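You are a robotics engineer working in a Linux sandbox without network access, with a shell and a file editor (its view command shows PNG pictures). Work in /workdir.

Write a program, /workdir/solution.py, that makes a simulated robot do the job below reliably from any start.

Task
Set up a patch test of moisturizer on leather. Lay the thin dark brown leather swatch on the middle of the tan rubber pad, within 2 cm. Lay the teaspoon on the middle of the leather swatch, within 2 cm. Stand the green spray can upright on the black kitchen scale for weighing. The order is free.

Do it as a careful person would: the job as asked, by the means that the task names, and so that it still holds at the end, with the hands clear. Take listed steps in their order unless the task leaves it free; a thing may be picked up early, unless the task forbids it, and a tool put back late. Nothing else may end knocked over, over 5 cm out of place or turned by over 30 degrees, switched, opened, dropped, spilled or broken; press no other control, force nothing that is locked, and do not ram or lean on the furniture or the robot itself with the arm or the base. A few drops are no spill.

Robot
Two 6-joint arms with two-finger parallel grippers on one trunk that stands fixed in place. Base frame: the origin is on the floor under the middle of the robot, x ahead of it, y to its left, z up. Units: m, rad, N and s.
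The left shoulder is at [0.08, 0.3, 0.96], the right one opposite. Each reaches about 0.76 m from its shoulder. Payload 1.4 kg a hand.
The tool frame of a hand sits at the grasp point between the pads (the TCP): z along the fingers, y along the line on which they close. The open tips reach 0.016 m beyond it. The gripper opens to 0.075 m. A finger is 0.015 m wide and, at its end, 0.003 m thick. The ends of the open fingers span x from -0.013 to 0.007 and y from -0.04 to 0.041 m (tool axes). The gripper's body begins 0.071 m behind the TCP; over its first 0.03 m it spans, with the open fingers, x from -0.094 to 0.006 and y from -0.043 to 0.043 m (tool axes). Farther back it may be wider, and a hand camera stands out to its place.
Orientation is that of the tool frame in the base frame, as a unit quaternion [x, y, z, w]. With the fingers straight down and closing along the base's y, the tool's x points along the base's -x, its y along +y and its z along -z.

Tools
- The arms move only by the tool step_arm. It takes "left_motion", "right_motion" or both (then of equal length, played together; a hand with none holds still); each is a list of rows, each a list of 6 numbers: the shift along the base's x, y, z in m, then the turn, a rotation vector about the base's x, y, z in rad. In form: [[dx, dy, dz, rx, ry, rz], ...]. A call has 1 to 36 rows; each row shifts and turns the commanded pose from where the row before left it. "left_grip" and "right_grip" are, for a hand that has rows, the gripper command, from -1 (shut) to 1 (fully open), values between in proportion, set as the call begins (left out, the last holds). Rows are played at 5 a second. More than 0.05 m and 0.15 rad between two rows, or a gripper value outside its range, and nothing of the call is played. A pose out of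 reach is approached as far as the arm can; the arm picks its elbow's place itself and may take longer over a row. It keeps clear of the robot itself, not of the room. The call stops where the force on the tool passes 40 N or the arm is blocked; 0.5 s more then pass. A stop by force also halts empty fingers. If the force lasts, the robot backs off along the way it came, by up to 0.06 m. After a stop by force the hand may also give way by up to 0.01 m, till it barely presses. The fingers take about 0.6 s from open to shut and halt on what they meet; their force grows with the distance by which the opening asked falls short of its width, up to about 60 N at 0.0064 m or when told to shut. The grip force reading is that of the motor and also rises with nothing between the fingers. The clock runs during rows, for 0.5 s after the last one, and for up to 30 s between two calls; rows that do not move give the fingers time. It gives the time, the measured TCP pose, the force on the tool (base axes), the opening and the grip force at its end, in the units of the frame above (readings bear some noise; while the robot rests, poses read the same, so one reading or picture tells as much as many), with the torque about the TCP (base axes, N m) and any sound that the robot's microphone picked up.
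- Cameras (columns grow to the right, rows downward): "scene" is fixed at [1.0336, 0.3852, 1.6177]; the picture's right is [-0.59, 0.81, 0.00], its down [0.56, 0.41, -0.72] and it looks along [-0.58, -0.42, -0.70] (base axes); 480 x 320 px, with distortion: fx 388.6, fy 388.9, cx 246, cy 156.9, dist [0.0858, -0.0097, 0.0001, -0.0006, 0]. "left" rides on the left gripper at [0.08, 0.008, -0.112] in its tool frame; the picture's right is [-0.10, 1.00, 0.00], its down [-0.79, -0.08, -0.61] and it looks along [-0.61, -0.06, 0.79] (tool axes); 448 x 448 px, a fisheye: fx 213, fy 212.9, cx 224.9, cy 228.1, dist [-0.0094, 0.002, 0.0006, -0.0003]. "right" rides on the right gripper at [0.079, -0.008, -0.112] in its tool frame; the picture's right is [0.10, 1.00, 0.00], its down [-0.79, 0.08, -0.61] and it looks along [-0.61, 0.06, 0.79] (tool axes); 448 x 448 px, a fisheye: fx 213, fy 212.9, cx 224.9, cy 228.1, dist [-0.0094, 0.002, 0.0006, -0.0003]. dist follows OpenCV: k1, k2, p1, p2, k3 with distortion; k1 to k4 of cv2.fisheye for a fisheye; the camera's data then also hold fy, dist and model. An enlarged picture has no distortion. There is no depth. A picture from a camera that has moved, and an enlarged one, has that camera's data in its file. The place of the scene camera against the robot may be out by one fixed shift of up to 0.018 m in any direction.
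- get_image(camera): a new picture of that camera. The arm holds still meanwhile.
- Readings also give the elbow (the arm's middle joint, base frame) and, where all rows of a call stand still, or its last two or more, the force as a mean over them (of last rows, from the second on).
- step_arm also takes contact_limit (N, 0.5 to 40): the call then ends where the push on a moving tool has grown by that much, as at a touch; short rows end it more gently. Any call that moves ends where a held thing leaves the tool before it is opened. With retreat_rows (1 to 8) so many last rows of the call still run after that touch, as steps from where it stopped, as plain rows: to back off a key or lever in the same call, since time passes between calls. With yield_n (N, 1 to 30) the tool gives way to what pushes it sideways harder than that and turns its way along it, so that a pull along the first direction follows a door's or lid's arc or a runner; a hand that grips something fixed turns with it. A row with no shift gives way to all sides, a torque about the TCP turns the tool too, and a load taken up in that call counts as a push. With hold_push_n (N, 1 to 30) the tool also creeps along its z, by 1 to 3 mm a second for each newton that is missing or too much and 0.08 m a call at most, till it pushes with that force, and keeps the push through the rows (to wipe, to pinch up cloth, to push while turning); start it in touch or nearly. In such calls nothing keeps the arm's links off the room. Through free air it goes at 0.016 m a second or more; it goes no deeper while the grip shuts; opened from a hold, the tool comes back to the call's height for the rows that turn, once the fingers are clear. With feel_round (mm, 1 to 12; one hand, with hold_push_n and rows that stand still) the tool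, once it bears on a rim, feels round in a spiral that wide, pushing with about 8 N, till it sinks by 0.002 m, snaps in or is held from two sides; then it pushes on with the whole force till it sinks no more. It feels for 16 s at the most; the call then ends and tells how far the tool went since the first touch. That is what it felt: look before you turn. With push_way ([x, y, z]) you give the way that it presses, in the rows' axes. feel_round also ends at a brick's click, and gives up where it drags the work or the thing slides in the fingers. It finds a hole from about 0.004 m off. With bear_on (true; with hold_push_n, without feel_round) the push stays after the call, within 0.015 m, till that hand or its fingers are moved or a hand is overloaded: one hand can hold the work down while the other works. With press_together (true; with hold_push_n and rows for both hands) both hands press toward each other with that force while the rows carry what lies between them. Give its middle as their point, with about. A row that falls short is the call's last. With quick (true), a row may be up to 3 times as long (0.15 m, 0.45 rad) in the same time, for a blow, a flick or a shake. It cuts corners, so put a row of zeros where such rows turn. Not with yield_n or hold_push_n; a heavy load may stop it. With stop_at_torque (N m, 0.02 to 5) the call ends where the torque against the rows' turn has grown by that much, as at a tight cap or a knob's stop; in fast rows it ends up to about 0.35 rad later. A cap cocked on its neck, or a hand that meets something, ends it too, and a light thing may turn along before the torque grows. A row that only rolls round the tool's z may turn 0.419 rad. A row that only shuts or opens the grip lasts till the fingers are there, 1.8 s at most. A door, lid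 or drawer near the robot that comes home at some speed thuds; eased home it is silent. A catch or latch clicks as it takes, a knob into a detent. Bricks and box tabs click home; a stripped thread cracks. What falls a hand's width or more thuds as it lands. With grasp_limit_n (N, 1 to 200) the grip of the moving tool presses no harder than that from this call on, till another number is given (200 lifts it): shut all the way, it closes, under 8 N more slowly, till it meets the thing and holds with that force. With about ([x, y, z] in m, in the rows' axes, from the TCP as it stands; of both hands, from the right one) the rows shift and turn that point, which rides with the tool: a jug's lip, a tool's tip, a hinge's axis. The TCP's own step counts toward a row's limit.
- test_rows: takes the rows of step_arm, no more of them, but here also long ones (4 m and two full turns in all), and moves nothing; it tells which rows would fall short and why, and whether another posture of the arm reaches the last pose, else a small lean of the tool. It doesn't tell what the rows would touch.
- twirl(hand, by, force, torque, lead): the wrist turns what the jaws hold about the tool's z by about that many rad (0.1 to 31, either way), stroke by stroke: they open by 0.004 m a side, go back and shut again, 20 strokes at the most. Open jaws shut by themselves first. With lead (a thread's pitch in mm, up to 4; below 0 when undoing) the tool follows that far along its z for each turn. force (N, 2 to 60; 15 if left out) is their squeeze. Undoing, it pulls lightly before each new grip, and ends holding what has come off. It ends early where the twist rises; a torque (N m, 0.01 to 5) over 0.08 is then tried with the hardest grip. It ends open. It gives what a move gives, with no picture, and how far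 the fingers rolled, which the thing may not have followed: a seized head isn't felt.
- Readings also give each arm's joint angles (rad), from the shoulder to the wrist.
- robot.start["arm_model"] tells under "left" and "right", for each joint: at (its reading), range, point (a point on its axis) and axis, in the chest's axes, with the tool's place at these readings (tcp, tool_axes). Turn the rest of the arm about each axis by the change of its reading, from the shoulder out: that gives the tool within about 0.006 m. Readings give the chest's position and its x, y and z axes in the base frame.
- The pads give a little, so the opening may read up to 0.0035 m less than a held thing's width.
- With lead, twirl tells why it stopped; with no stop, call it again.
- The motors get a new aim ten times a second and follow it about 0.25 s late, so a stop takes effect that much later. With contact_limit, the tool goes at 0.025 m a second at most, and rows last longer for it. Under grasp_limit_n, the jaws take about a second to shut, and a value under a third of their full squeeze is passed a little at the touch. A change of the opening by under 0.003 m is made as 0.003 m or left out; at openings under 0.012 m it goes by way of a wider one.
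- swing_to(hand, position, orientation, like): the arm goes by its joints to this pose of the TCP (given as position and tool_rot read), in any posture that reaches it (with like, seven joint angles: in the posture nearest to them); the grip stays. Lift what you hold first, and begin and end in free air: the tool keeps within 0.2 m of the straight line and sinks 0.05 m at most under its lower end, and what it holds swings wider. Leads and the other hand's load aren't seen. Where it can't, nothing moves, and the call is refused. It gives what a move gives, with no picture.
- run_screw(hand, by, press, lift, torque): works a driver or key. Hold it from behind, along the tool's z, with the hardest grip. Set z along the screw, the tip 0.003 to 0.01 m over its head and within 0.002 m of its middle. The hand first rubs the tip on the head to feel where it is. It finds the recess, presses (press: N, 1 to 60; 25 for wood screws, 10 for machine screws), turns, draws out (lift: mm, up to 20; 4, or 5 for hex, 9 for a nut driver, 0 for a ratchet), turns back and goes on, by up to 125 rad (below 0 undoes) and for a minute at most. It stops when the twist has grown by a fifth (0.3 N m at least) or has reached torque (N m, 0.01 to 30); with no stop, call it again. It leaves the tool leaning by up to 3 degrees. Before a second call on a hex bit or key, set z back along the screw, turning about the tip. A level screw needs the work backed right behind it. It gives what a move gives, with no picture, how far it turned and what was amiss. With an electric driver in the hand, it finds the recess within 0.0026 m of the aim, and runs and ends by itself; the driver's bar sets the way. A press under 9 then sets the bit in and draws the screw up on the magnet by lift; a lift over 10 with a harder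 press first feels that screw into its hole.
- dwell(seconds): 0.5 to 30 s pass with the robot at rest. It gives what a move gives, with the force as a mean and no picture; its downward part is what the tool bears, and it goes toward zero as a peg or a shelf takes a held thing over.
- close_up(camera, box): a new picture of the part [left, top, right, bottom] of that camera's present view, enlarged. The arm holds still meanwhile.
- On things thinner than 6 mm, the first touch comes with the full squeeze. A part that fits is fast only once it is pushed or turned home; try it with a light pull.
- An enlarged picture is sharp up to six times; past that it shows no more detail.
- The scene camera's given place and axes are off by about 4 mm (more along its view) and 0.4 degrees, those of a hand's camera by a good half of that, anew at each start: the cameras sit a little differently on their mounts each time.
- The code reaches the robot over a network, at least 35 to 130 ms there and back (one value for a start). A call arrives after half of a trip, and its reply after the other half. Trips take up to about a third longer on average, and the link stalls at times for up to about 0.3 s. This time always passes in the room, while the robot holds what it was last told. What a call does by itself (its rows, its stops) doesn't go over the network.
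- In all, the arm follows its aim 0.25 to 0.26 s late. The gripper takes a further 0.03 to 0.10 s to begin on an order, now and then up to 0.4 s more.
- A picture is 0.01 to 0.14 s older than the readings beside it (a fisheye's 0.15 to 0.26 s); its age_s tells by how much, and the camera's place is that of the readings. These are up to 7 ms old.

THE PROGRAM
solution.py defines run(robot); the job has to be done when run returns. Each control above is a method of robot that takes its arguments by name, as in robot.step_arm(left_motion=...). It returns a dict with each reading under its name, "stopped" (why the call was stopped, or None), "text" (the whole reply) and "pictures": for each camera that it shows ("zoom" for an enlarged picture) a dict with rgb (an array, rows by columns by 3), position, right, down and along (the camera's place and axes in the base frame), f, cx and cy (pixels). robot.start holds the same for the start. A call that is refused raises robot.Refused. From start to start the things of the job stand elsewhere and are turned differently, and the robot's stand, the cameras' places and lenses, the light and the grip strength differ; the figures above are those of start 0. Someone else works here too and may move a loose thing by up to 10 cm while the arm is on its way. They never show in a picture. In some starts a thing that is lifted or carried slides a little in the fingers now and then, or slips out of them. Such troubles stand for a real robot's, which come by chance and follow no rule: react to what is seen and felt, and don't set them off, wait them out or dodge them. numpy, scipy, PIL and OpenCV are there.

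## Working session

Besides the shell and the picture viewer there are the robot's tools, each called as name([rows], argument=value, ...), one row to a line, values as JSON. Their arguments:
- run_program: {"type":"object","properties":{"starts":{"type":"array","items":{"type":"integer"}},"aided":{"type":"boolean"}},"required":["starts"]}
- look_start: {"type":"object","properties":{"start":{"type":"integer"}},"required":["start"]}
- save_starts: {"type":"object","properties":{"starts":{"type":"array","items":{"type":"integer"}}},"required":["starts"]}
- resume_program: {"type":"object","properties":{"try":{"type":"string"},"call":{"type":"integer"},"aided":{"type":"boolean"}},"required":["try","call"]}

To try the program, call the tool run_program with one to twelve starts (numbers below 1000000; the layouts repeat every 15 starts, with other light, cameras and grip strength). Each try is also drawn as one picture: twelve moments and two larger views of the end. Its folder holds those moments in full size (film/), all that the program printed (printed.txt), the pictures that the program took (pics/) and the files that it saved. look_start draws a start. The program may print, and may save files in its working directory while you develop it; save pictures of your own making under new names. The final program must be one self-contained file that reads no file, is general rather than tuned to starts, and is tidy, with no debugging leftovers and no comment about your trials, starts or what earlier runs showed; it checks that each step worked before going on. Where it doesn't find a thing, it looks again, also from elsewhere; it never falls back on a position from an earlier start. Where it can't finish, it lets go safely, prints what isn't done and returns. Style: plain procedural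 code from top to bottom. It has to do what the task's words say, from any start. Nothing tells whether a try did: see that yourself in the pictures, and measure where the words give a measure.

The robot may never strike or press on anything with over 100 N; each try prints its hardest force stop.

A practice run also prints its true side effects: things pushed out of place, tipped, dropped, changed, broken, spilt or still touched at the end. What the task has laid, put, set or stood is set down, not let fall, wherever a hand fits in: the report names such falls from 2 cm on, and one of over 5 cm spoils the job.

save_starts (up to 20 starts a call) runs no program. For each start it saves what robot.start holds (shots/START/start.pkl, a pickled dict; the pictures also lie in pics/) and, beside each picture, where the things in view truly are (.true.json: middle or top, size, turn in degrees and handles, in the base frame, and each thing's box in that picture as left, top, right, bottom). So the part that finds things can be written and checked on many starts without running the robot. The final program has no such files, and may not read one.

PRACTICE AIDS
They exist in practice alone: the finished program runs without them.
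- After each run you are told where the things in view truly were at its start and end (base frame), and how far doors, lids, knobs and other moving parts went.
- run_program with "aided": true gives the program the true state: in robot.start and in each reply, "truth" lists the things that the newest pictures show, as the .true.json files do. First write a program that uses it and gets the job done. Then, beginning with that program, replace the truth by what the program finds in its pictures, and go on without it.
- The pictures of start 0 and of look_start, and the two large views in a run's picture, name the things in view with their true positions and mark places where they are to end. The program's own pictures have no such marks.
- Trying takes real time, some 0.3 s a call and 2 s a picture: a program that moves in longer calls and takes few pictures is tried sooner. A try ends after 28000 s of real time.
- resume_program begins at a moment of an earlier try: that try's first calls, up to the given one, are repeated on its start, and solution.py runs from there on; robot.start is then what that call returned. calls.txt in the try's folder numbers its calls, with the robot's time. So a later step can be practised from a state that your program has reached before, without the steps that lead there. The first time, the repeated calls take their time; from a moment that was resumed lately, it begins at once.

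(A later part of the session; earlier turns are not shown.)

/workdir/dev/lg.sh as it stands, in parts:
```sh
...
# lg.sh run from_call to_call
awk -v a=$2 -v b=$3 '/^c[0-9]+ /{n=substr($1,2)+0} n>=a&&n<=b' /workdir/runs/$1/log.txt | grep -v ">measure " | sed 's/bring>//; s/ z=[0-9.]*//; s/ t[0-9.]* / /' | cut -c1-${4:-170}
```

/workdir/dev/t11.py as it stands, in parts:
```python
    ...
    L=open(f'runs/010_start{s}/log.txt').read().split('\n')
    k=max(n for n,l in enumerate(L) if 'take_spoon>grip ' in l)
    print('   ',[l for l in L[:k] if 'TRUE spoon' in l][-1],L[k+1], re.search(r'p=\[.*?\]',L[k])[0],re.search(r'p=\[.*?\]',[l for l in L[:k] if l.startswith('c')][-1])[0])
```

```bash
cd /workdir && awk '/^JOB spoon/{n++} n>=1' runs/036_start532/log.txt | grep "JOB\|PRINT\|spoon=\|TRUE spoon\| grip \|travel" | awk '/TRUE/{t=$0;next} {if(t){print t;t=""} print}' | sed 's/measure>fit_either_way//; s/ z=[0-9.]*//; s/F=\[[^]]*\]//; s/JOB spoon.*.spoon.:/JOB/; s/pad=[0-9.]* //; s/scale=[0-9.]* //; s/swatch=[0-9.]* //; s/can=[0-9.]* //; s/ d=\[[^]]*\] rot.*//; s/take_spoon>//' | grep -v "park>" | cut -c1-110 | head -150
```

```text
JOB '[544 161 914]'}
c120 t179.5 travel l n11 d=[223 -207 -101] p=[505 162 979]  gap=0.045/0.1 
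  fit#62 hand locate_hand spoon=0.94 at [372 184 1005]
  fit#63 hand locate_hand spoon=0.95 at [544 165 912]
  fit#64 hand locate_hand spoon=0.94 at [394 167 973]
  fit#65 hand locate_hand spoon=0.94 at [544 163 914]
  fit#66 hand locate_hand spoon=0.82 at [394 166 947]
  fit#67 hand locate_hand spoon=0.84 at [543 162 913]
    TRUE spoon [0.554, 0.156, 0.921] 1.0 13 [0.911, 0.932]
PRINT the spoon has slipped out of the left hand
  fit#73 zoom find> spoon=0.97 at [536 164 913]
  fit#74 zoom find> spoon=0.47 at [537 166 911]
JOB '[537 165 914]'}
c147 t214.0 travel l n10 d=[199 -180 -108] p=[496 170 981]  gap=0.045/0.0 
c148 t215.0 travel>move l n2 d=[7 0 0] p=[504 170 980]  gap=0.045/0.1 
  fit#75 hand locate_hand spoon=0.92 at [390 175 1021]
  fit#76 hand locate_hand spoon=0.93 at [553 150 918]
  fit#77 hand locate_hand spoon=0.94 at [392 175 982]
  fit#78 hand locate_hand spoon=0.93 at [539 166 912]
  fit#79 hand locate_hand spoon=0.76 at [390 176 961]
  fit#80 hand locate_hand spoon=0.79 at [535 166 914]
  fit#81 hand locate_hand spoon=0.86 at [532 166 913]
  fit#82 hand locate_hand spoon=0.91 at [390 176 980]
  fit#83 hand locate_hand spoon=0.93 at [538 165 915]
  fit#84 hand locate_hand spoon=0.81 at [389 179 964]
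  fit#85 hand locate_hand spoon=0.84 at [536 166 914]
    TRUE spoon [0.549, 0.15, 0.921] 3.0 18 [0.91, 0.933]
PRINT the spoon has slipped out of the left hand
  fit#91 zoom find> spoon=0.89 at [532 164 916]
  fit#92 zoom find> spoon=0.36 at [534 161 917]
JOB '[531 163 914]'}
c188 t265.5 travel l n11 d=[195 -198 -109] p=[493 152 980]  gap=0.045/0.1 
  fit#93 hand locate_hand spoon=0.86 at [382 142 1024]
  fit#94 hand locate_hand spoon=0.88 at [548 147 913]
  fit#95 hand locate_hand spoon=0.86 at [387 151 985]
  fit#96 hand locate_hand spoon=0.85 at [533 165 913]
  fit#97 hand locate_hand spoon=0.81 at [383 148 968]
  fit#98 hand locate_hand spoon=0.82 at [531 163 914]
    TRUE spoon [0.549, 0.151, 0.958] 2.0 16 [0.946, 0.969]
  fit#99 hand lay_spoon>see_load spoon=0.52 at [517 160 969]
c205 t289.7 lay_spoon>travel l n17 d=[5 -201 14] p=[504 9 1011]  gap=0.0/45.8 stopped in row 10 (left hand): t
    TRUE spoon [0.504, 0.053, 0.921] -20.0 13 [0.911, 0.932]
PRINT the spoon has slipped out of the left hand
  fit#105 zoom find> spoon=0.27 at [524 15 909]
  fit#106 zoom find> spoon=0.61 at [526 17 906]
  fit#107 zoom find> spoon=0.80 at [571 24 915]
  fit#108 zoom find> spoon=0.39 at [565 25 915]
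  fit#109 zoom find> spoon=0.75 at [575 22 913]
  fit#110 zoom find> spoon=0.32 at [569 22 915]
  fit#111 zoom find> spoon=0.76 at [485 61 911]
  fit#112 zoom find> spoon=0.67 at [490 59 909]
  fit#113 zoom find> spoon=0.71 at [486 62 912]
  fit#114 zoom find> spoon=0.75 at [495 57 909]
  fit#115 zoom find> spoon=0.81 at [577 22 914]
  fit#116 zoom find> spoon=0.32 at [572 22 917]
JOB '[577 22 914]'}
c221 t313.5 travel l n16 d=[248 -322 -113] p=[545 31 978]  gap=0.045/0.0 
  fit#117 hand locate_hand spoon=0.26 at [447 72 1004]
  fit#118 hand locate_hand spoon=0.24 at [596 -5 914]
  fit#119 hand locate_hand spoon=0.34 at [593 -12 914]
PRINT the left hand does not see the spoon where it should be
  fit#125 zoom find> spoon=0.76 at [577 24 916]
  fit#126 zoom find> spoon=0.29 at [577 22 919]
  fit#127 zoom find> spoon=0.77 at [580 22 915]
  fit#128 zoom find> spoon=0.25 at [580 15 922]
  fit#129 zoom find> spoon=0.37 at [638 -58 928]
  fit#130 zoom find> spoon=0.13 at [626 -62 940]
  fit#131 zoom find> spoon=0.73 at [485 64 914]
  fit#132 zoom find> spoon=0.68 at [493 59 910]
  fit#133 zoom find> spoon=0.81 at [575 20 912]
  fit#134 zoom find> spoon=0.29 at [572 20 915]
  fit#135 zoom find> spoon=0.58 at [839 -286 925]
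  fit#136 zoom find> spoon=0.35 at [840 -284 922]
  fit#137 zoom find> spoon=0.28 at [479 -55 927]
  fit#138 zoom find> spoon=0.31 at [481 -58 927]
  fit#139 zoom find> spoon=0.32 at [469 -50 925]
  fit#140 zoom find> spoon=0.24 at [476 -57 923]
  fit#141 zoom find> spoon=0.37 at [637 -61 925]
  fit#142 zoom find> spoon=0.15 at [620 -58 929]
  fit#143 zoom find> spoon=0.79 at [576 23 915]
  fit#144 zoom find> spoon=0.23 at [570 22 922]
  fit#145 zoom find> spoon=0.33 at [638 -59 926]
  fit#146 zoom find> spoon=0.16 at [620 -52 928]
  fit#147 zoom find> spoon=0.20 at [440 365 915]
  fit#148 zoom find> spoon=0.26 at [442 358 917]
  fit#149 zoom find> spoon=0.27 at [429 412 931]
  fit#150 zoom find> spoon=0.26 at [421 413 936]
  fit#151 zoom find> spoon=0.23 at [408 394 923]
  fit#152 zoom find> spoon=0.26 at [404 391 927]
  fit#153 zoom find> spoon=0.77 at [576 22 914]
  fit#154 zoom find> spoon=0.35 at [569 25 916]
  fit#155 zoom find> spoon=0.77 at [485 61 911]
  fit#156 zoom find> spoon=0.67 at [488 60 909]
  fit#157 zoom find> spoon=0.79 at [578 24 916]
  fit#158 zoom find> spoon=0.29 at [576 22 920]
  fit#159 zoom find> spoon=0.37 at [639 -61 925]
  fit#160 zoom find> spoon=0.27 at [638 -64 928]
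  fit#161 zoom find> spoon=0.33 at [632 -74 916]
  fit#162 zoom find> spoon=0.12 at [618 -77 926]
  fit#163 zoom find> spoon=0.76 at [581 23 915]
  fit#164 zoom find> spoon=0.24 at [579 18 924]
  fit#165 zoom find> spoon=0.50 at [504 54 914]
  fit#166 zoom find> spoon=0.69 at [505 56 911]
  fit#167 zoom find> spoon=0.37 at [639 -60 926]
  fit#168 zoom find> spoon=0.22 at [639 -66 933]
  fit#169 zoom find> spoon=0.37 at [631 -75 915]
  fit#170 zoom find> spoon=0.24 at [631 -77 916]
  fit#171 zoom find> spoon=0.62 at [587 21 915]
  fit#172 zoom find> spoon=0.33 at [586 22 916]
  fit#173 zoom find> spoon=0.76 at [576 23 914]
  fit#174 zoom find> spoon=0.27 at [575 20 918]
JOB '[576 23 914]'}
c265 t368.2 travel l n16 d=[244 -322 -114] p=[542 30 979]  gap=0.045/0.0 
  fit#175 hand locate_hand spoon=0.23 at [446 72 1005]
  fit#176 hand locate_hand spoon=0.27 at [596 -2 915]
  fit#177 hand locate_hand spoon=0.51 at [595 7 914]
PRINT the left hand does not see the spoon where it should be
  fit#183 zoom find> spoon=0.76 at [580 24 916]
  fit#184 zoom find> spoon=0.32 at [572 27 919]
  fit#185 zoom find> spoon=0.81 at [577 23 914]
  fit#186 zoom find> spoon=0.31 at [572 22 916]
JOB '[577 22 914]'}
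c278 t387.4 travel l n17 d=[243 -321 -114] p=[541 30 977]  gap=0.0446/0.1 
c279 t388.4 travel>move l n2 d=[8 -2 2] p=[551 26 981]  gap=0.0446/0.1 
  fit#187 hand locate_hand spoon=0.26 at [467 68 1001]
  fit#188 hand locate_hand spoon=0.24 at [607 -8 908]
  fit#189 hand locate_hand spoon=0.28 at [608 -7 908]
PRINT the left hand does not see the spoon where it should be
  fit#195 zoom find> spoon=0.75 at [574 26 916]
  fit#196 zoom find> spoon=0.35 at [572 26 918]
  fit#197 zoom find> spoon=0.76 at [577 24 915]
  fit#198 zoom find> spoon=0.26 at [578 18 923]
  fit#199 zoom find> spoon=0.71 at [486 64 914]
  fit#200 zoom find> spoon=0.70 at [495 58 910]
  fit#201 zoom find> spoon=0.71 at [485 63 913]
  fit#202 zoom find> spoon=0.68 at [491 61 911]
  fit#203 zoom find> spoon=0.79 at [575 20 912]
  fit#204 zoom find> spoon=0.32 at [571 20 915]
  fit#205 zoom find> spoon=0.60 at [838 -285 925]
  fit#206 zoom find> spoon=0.40 at [837 -283 921]
  fit#207 zoom find> spoon=0.30 at [474 -50 924]
  fit#208 zoom find> spoon=0.30 at [480 -56 926]
  fit#209 zoom find> spoon=0.31 at [471 -50 930]
  fit#210 zoom find> spoon=0.22 at [474 -47 925]
  fit#211 zoom find> spoon=0.37 at [636 -61 923]
  fit#212 zoom find> spoon=0.16 at [619 -54 926]
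  fit#213 zoom find> spoon=0.79 at [574 23 915]
  fit#214 zoom find> spoon=0.35 at [571 23 915]
  fit#215 zoom find> spoon=0.77 at [577 22 914]
  fit#216 zoom find> spoon=0.34 at [570 22 915]
```

View /workdir/runs/036_start532/film.png

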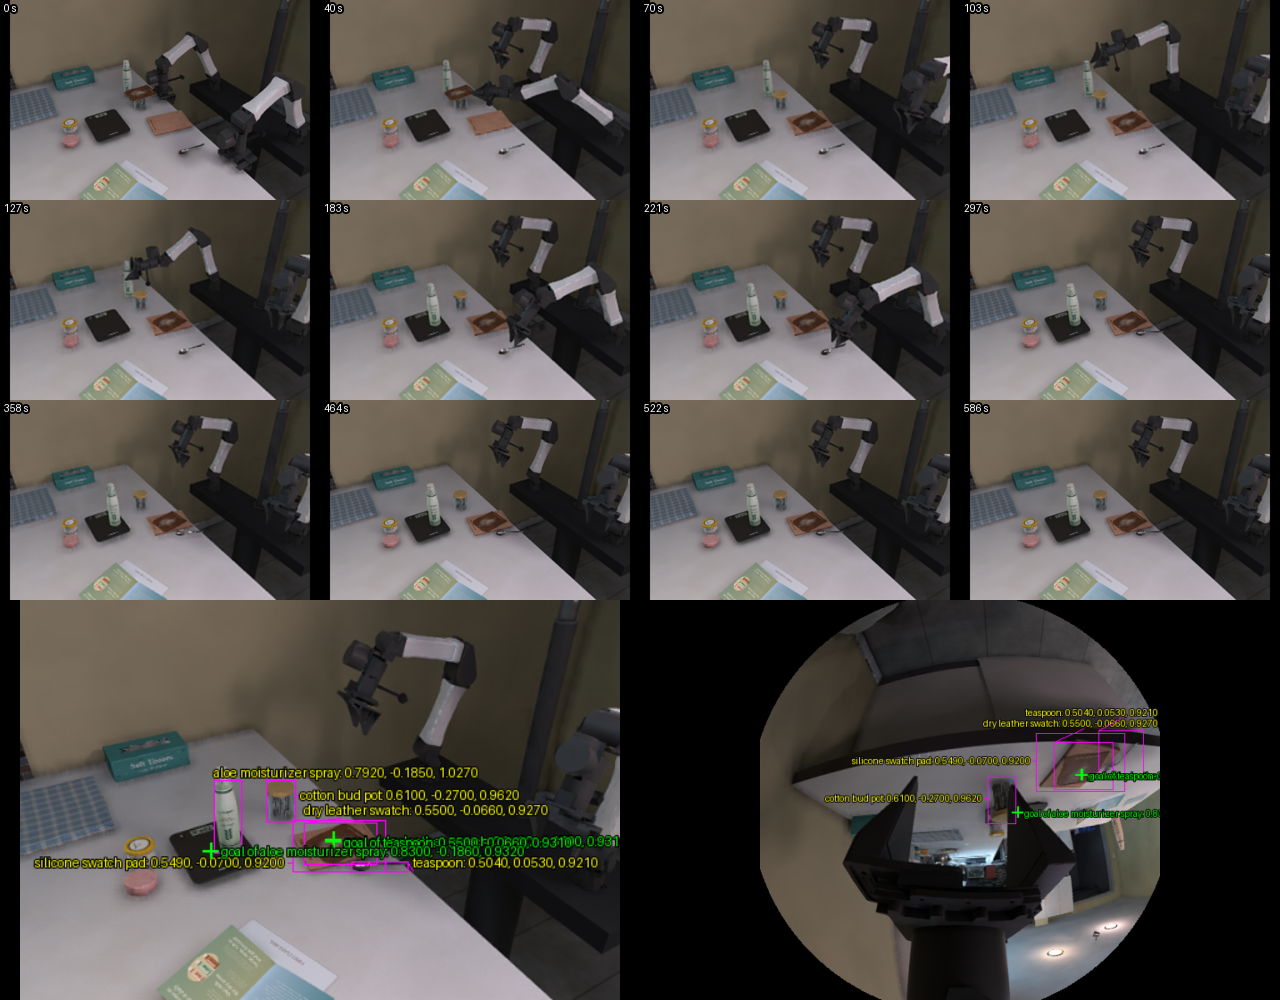

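```bash
cd /workdir && ls && ls dev && wc -l parts/* && cat parts/50_find.py
```

```text
dev
parts
pics
runs
shots
solution.py
start0
build.sh
cam.py
can_views.pkl
ed.py
exp_drag.py
final_v1.py
fits.py
job.sh
jobs.sh
kin.py
lg.sh
m.png
m0.png
m1.png
main_collect.py
mont.py
mot.py
pinch.py
spD.pkl
spfits.pkl
spoon_neg.pkl
spset.py
t1.py
t10.py
t11.py
t12.py
t13.py
t14.py
t15.py
t16.py
t17.py
t18.py
t2.py
t22.py
t23.py
t24.py
t25.py
t26.py
t27.py
t28.py
t29.py
t3.py
t30.py
t31.py
t32.py
t33.py
t34.py
t35.py
t36.py
t37.py
t38.py
t39.py
t4.py
t40.py
t41.py
t42.py
t43.py
t5.py
t6.py
t7.py
t8.py
t9.py
tab.py
tail.py
tones.pkl
  128 parts/10_head.py
  261 parts/20_vision.py
  248 parts/30_arm.py
  288 parts/40_plan.py
  349 parts/50_find.py
  295 parts/60_steps.py
 1569 total


# ---------------------------------------------------------------- finding things

# The share of a thing's outline that has to be seen, and the share at which no other place is tried.
ENOUGH = {"pad": 0.45, "scale": 0.45, "swatch": 0.45, "can": 0.55, "spoon": 0.45}
SURE = {"pad": 0.65, "scale": 0.7, "swatch": 0.8, "can": 0.72, "spoon": 0.8}
SLABS = ("pad", "scale")
FLAT = ("swatch", *SLABS)
NEARBY = (0.008, 0.008, 0.008, 0, 0, 0.06)
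HAND_ERROR = np.array([0.013, 0.013, 0.008, 0.04, 0.04, 0.04])
latest = {}  # each camera's latest whole picture, as it came
missed = []  # places where a hand's camera did not find the spoon that the scene camera saw


def placed(camera, picture):
    """A hand's picture with the camera where the tool is taken to be."""
    if camera == "scene":
        return picture
    twist, place = bias[camera][1], np.array(reading[camera + "_position"])
    return dict(picture, position=tool(camera)[0] + twist @ (picture["position"] - place),
                **{axis: twist @ picture[axis] for axis in ("right", "down", "along")})


def look(robot, camera, white=None):
    reply = robot.get_image(camera=camera)
    latest[camera] = develop(placed(camera, reply["pictures"][camera]), white)
    return latest[camera]


def close_view(robot, camera, kind, pose, margin=0.03):
    """An enlarged picture of a thing; None where that place is out of the camera's sight."""
    whole = latest[camera]
    pixels = project(whole, SHAPE[kind] @ pose[1].T + pose[0])
    if in_picture(whole, pixels).mean() < 0.4:
        return None
    if camera != "scene":
        return whole
    border = margin * whole["f"] / np.linalg.norm(pose[0] - whole["position"])
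    corners = np.clip([pixels.min(0) - border, pixels.max(0) + border], 0, whole["rgb"].shape[1::-1])
    reply = robot.close_up(camera=camera, box=[int(v) for v in corners.ravel()])
    return develop(reply["pictures"]["zoom"], whole["white"])


def ground_under(place, kinds):
    """The height of the table, or of the first of these flat things that lies at a place."""
    for kind in kinds:
        if kind in world and world[kind][0][2] < TABLE + 0.03 and outside(kind, place) < 0:
            return world[kind][0][2] + SHAPE[kind][:, 2].max()
    return TABLE


def surface(kind, pose):
    """The height of a resting thing's own origin; the mean of both levels where the swatch lies across an edge."""
    if kind == "can":
        middle = pose[0] + 0.09 * lying(pose) * pose[1][:, 2]
        return ground_under(middle, FLAT) + CAN_RADIUS * lying(pose)
    if kind != "swatch":
        return TABLE
    if raised(pose) and ("pot" not in world or apart(pose[0], world["pot"][0]) < (0.035 if kind in fallen else 0.11)):
        return POT_TOP
    z = ground_under(pose[0], SLABS)
    return z + 0.008 * (z == TABLE and "pad" in world and overlap(kind, pose, "pad") > 0.003)


def spoon_resting(pose, eye):
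    """The spoon's pose with the end of its handle and its bowl each slid onto the ground, along lines from an eye."""
    feet = []
    for x in (-0.058, 0.046):
        foot = pose[0] + x * pose[1][:, 0]
        slid = [foot + (foot - eye) * (z - foot[2]) / (foot - eye)[2] for z in (PAD_TOP, TABLE)]
        z = ground_under(np.mean(slid, 0), FLAT)
        feet.append(foot + (foot - eye) * (z - foot[2]) / (foot - eye)[2])
    along = (feet[1] - feet[0]) / np.linalg.norm(feet[1] - feet[0])
    return np.mean(feet, 0) + 0.006 * along, turn(np.cross(pose[1][:, 0], along)) @ pose[1]


def settled(kind, pose):
    """The pose in which a thing would come to rest from this one."""
    if kind == "can" and lying(pose):
        axes = pointing(heading(pose[1][:, 2]), 0)
    else:
        axes = turn(heading(pose[1][:, 0]) * UP)
    if kind == "spoon":
        return spoon_resting((pose[0], axes), pose[0] + 10 * UP)
    return at_height(pose[0], surface(kind, (pose[0], axes))), axes


def resting(view, kind, pose):
    """A fitted pose slid along the line of sight onto what the thing rests on."""
    if kind == "spoon":
        return spoon_resting(pose, view["position"])
    ray = pose[0] + pose[1] @ SHAPE[kind].mean(0) - view["position"]
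    return moved(pose, ray * (surface(kind, pose) - pose[0][2]) / ray[2])


def face_scale(view, pose):
    """The scale's pose turned so that its display is at the -y end."""
    strip = np.array([[(x, y, 0.018) for x in np.linspace(-0.025, 0.025, 15) for y in (-0.09, -0.085, -0.08)]])
    poses = [pose, (pose[0], turn(np.pi * UP) @ pose[1])]
    tones = [sample(view["tone"], project(view, strip @ axes.T + place))[0] for place, axes in poses]
    return poses[int(np.argmax([np.mean(tone[:, 0] - 4 * tone[:, 1]) for tone in tones]))]


def fit_either_way(view, kind, guess, spread):
    """As fit, but where a thing's two ends may be mistaken for each other, it is also tried turned round."""
    found = [fit(view, kind, guess, spread)]
    if kind in ("swatch", "spoon") or kind == "can" and lying(guess):
        place, axes = found[0][0]
        found.append(fit(view, kind, (place + 0.21 * (kind == "can") * axes[:, 2], turn(np.pi * UP) @ axes), spread))
    return max(found, key=lambda pair: pair[1])


def measure(robot, camera, kind, guess):
    """A resting thing's pose from a close view near the guess, and the share of its outline seen."""
    view = close_view(robot, camera, kind, guess)
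    if view is None:
        return guess, 0.0
    spread = NEARBY if camera == "scene" else (0.006, 0.006, 0.001, 0, 0, 0.06)
    if kind == "spoon":
        guess, spread = resting(view, kind, guess), np.add(spread, (0, 0, 0, 0.12, 0.12, 0))
    pose, share = fit_either_way(view, kind, guess, spread)
    if kind == "swatch" and not leathery(view, pose):
        share = 0.0
    pose = resting(view, kind, pose)
    if kind == "spoon" and share < SURE[kind] and sum(apart(pose[0], place) < 0.015 for place in missed) > 1:
        share = 0.0
    if kind == "scale" and camera == "scene":
        share = min(share, 1 - behind_arms(kind, pose))  # the grippers are as black as the scale
    return face_scale(view, pose) if kind == "scale" else pose, share


def spoon_guesses(robot, camera):
    """Rough poses of the spoon: from round where it last was, from the whole picture, and from enlarged parts of that."""
    last = [world["spoon"][0]] if "spoon" in world else []
    parts = [world["pad"][0]] if "pad" in world else []
    parts += [np.array([table["edge"] + x, y, TABLE]) for x in (0.08, 0.24) for y in (0.3, 0.5, 0.1, -0.1)]
    for place in last + [None] + parts if camera == "scene" else [None]:
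        view = latest[camera] if place is None else close_view(robot, camera, "pad", (place, np.eye(3)), 0.04)
        found = candidates(view, "spoon", TABLE + 0.004, table["edge"], 5 if place is None else 2) if view else []
        yield from (pose for score, pose in found if score > max(0.3 * found[0][0], 0.03))


def guesses(view, kind):
    """Rough poses of a thing from a whole picture, the likeliest first."""
    found = candidates(view, kind, PAD_TOP if kind == "swatch" else TABLE, table["edge"], 2)
    if kind == "swatch":
        found += candidates(view, kind, POT_TOP, table["edge"], 2)
    if kind == "can":
        found += candidates(view, kind, TABLE, table["edge"], 3, upright=True)
    if kind in SLABS:
        found += [(score, (place, turn(np.pi / 2 * UP) @ axes)) for score, (place, axes) in found[:1]]
    ranked = []
    for score, pose in found:
        if score > 0.25 * max(pair[0] for pair in found):
            upright = kind == "can" and not lying(pose)
            loose = 0.025 if upright else 0.018 if kind in SLABS else 0.007
            pose, share = fit(view, kind, pose, (loose, loose, 0.005, 0, 0, 0 if upright else 0.06))
            ranked.append((score ** 0.5 * share + (upright or raised(pose)), pose))
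            if upright:  # with its foot hidden, it stands nearer than it seems
                ranked.append((1, moved(pose, 0.06 * level(heading(view["position"] - pose[0])))))
    return [pose for worth, pose in sorted(ranked, key=lambda pair: -pair[0])]


def find(robot, camera, kind):
    """A thing's pose by a camera's latest picture: where it last was, else anywhere. None where it is not seen."""
    pose, share = measure(robot, camera, kind, settled(kind, world[kind])) if kind in world else (None, 0.0)
    if share >= SURE[kind]:
        return pose
    to_beat = max(share + 0.1, 0.62 if kind == "spoon" else 0)
    for guess in spoon_guesses(robot, camera) if kind == "spoon" else guesses(latest[camera], kind):
        if kind == "can" and lying(guess) and share > 0.4 and not lying(pose):
            break  # the upper part of a standing can looks much like a lying one
        other = measure(robot, camera, kind, guess)
        if apart(other[0][0], guess[0]) > 0.015:
            other = measure(robot, camera, kind, other[0])
        if other[1] > to_beat:
            pose, share = other
            to_beat = share
        if share >= SURE[kind]:
            break
    return pose if share >= ENOUGH[kind] else None


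def note(kind, pose):
    world[kind] = pose
    if kind == "swatch" and raised(pose) and kind not in fallen:
        world["pot"] = (at_height(pose[0], TABLE), np.eye(3))


def survey(robot):
    """Note where the scene camera sees the things that no hand holds. Gives those that it does not see."""
    view, unseen = look(robot, "scene"), []
    table.setdefault("edge", table_edge(view))
    for kind in SHAPE:
        if kind not in [held[0] for held in load.values()]:
            pose = find(robot, "scene", kind)
            if pose is None:
                unseen.append(kind)
            else:
                note(kind, pose)
    return unseen


def confirm(robot, kind):
    """Raise a setback where a thing is seen to have left its place."""
    pose, share = measure(robot, "scene", kind, world[kind])
    if share < SURE[kind]:
        look(robot, "scene")
        pose = find(robot, "scene", kind)
    if pose is not None and apart(pose[0], world[kind][0]) > (0.016 if kind == "scale" else 0.008):
        note(kind, pose)
        raise Setback(f"the {kind} has been moved")


def correct_hand(hand, change):
    """The hand's camera sees the things moved by this change: the tool is truly moved the other way."""
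    now = tool(hand)
    true = join(inverse(change), now)
    bias[hand] = (bias[hand][0] + true[0] - now[0], true[1] @ now[1].T @ bias[hand][1])


def landmarks(view, hand, without=None):
    """The known things at rest that a hand's picture should show."""
    held = load[hand][0] if hand in load else None
    return {kind: pose for kind, pose in world.items() if kind in SHAPE and kind not in (held, without)
            and in_picture(view, project(view, SHAPE[kind] @ pose[1].T + pose[0])).mean() > 0.3}


def orient_hand(robot, hand, without=None):
    """Correct where the tool is taken to be, by whatever known things its camera sees."""
    view = look(robot, hand)
    things = landmarks(view, hand, without)
    if things:
        change, shares = fit_together(view, things, view["position"], HAND_ERROR)
        if max(shares.values()) > 0.5:
            correct_hand(hand, change)


def locate_hand(robot, hand, kind, loose=1.0):
    """Correct where the tool is taken to be: by all that its camera sees, then by the thing that it is to work on.

    Later looks from closer by are less loose. They show little of the table, and the hand shades the thing.
    """
    view = look(robot, hand, latest[hand]["white"] if loose < 1 else None)
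    things = landmarks(view, hand)
    if kind not in things:
        raise Setback(f"the {kind} is out of the {hand} hand's sight")
    change, shares = fit_together(view, things, view["position"], loose * HAND_ERROR)
    seen, share = fit(view, kind, join(change, world[kind]), (0.003, 0.003, 0.002, 0.004, 0.004, 0.01))
    if kind == "spoon" and share < SURE[kind]:
        propped, better = fit(view, kind, seen, (0.004, 0.004, 0.003, 0.06, 0.06, 0.07))
        if better > max(share + 0.12, 0.6):
            seen, share, world[kind] = propped, better, join(inverse(change), propped)
    if max(share, shares[kind]) < (0.3 if kind == "swatch" else ENOUGH[kind]) * (1 + loose) / 2:
        if kind == "spoon":
            missed.append(world[kind][0])
        raise Setback(f"the {hand} hand does not see the {kind} where it should be")
    correct_hand(hand, join(seen, inverse(world[kind])))


def between_fingers(hand, seen_from):
    """How far along the tool's y the latest picture, taken at that tool pose, shows the middle between the fingers."""
    view, shifts = latest[hand], np.linspace(-0.005, 0.005, 41)

    def brightness(y):
        points = np.array([[(-0.005, y + shift, z) for z in np.linspace(-0.008, 0.012, 12)] for shift in shifts])
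        return sample(view["tone"], project(view, points @ seen_from[1].T + seen_from[0]))[..., 0].mean(1)

    steps = [brightness(side * (gap(hand) / 2 - 0.001)) - brightness(side * (gap(hand) / 2 + 0.001)) for side in (1, -1)]
    edges = [shifts[step.argmax()] for step in steps if step.max() > 0.2]
    return np.mean(edges) if len(edges) == 2 and np.ptp(edges) < 0.003 else 0.0


def see_load(robot, hand, camera, spread):
    """Measure how the held thing sits in the hand."""
    kind, in_hand = load[hand]
    guess = join(tool(hand), in_hand)
    view = close_view(robot, camera, kind, guess, 0.04) if camera == "scene" else look(robot, hand)
    if view is not None:
        change, shares = fit_together(view, {kind: guess}, tool(hand)[0], spread)
        if shares[kind] >= ENOUGH[kind]:
            load[hand] = (kind, join(inverse(tool(hand)), join(change, guess)))


def hidden(hand, q, places):
    """The share of these places on the table that an arm in this posture hides from the scene camera."""
    eye, balls = latest["scene"]["position"], arm_balls(hand, q, OPEN)
    rays = places.reshape(-1, 3) - eye
    rays /= np.linalg.norm(rays, axis=1, keepdims=True)
    beside = np.linalg.norm(np.cross(rays[:, None], balls[:, :3] - eye), axis=-1) - balls[:, 3]
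    return (beside.min(1) < 0.01).mean()


def behind_arms(kind, pose):
    """The share of a flat thing at this pose that the arms now hide from the scene camera."""
    places = pose[0] + np.sqrt(np.linspace(0.1, 0.9, 5))[:, None, None] * (SHAPE[kind] @ pose[1].T)
    return sum(hidden(hand, present_joints(hand), places) for hand in BASE)


def folded(hand, swing):
    """Joint angles with the hand drawn in and high, turned outward by swing."""
    return np.array([swing if hand == "left" else -swing, -0.35, 1.75, 1.2, 0, 0])


def park(robot, hand):
    """Fold an arm away, where it hides least."""
    blocks, work_area = obstacles(hand), grid(TABLE, 0.04)[5:18, 5:31]

    def cost(q):
        return hidden(hand, q, work_area) + 0.01 * abs(q[0]) + (clearance(arm_balls(hand, q, OPEN), blocks) < 0.05)

    goal = min((folded(hand, swing) for swing in (0.2, 0.5, 0.8, 1.1, 1.4, -0.2)), key=cost)
    if np.abs(present_joints(hand) - goal).max() > 0.15:
        travel(robot, hand, posture(hand, goal)[0], within=0.03)
    bias[hand] = (bias[hand][0], np.eye(3))


def lookouts(kind):
    """Hands and tool poses from which to look for a thing."""
    if kind != "spoon":
        return [(hand, posture(hand, folded(hand, swing))[0]) for swing in (-0.5, 0.0, 0.5) for hand in BASE]
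    poses, places = [], [world[kind][0]] if kind in world else []
    places += [np.array([table["edge"] + x, y, TABLE]) for y in (0.3, 0.5, 0.1, -0.1) for x in (0.08, 0.22)]
    for place in places:
        hand = min(BASE, key=lambda h: apart(BASE[h], place))
        yaw = heading(place - BASE[hand])
        over = at_height(place - 0.04 * level(yaw), TABLE + 0.13)
        views = [(over, pointing(yaw, pitch * DEG)) for pitch in (60, 50, 40)]
        poses += [(hand, pose) for pose in views if room(hand, [pose], obstacles(hand), OPEN) > 0.015][:1]
    return poses


def search(robot, kind):
    """Look for a thing from several places with the hands' cameras. Tells whether it was found."""
    for hand, lookout in lookouts(kind):
        try:
            travel(robot, hand, lookout, opening=OPEN, within=0.03)
        except Setback:
            continue
        orient_hand(robot, hand, kind)
        look(robot, hand)
        pose = find(robot, hand, kind)
        if pose is not None:
            note(kind, pose)
        park(robot, hand)
        if pose is not None:
            return True
    return False
```

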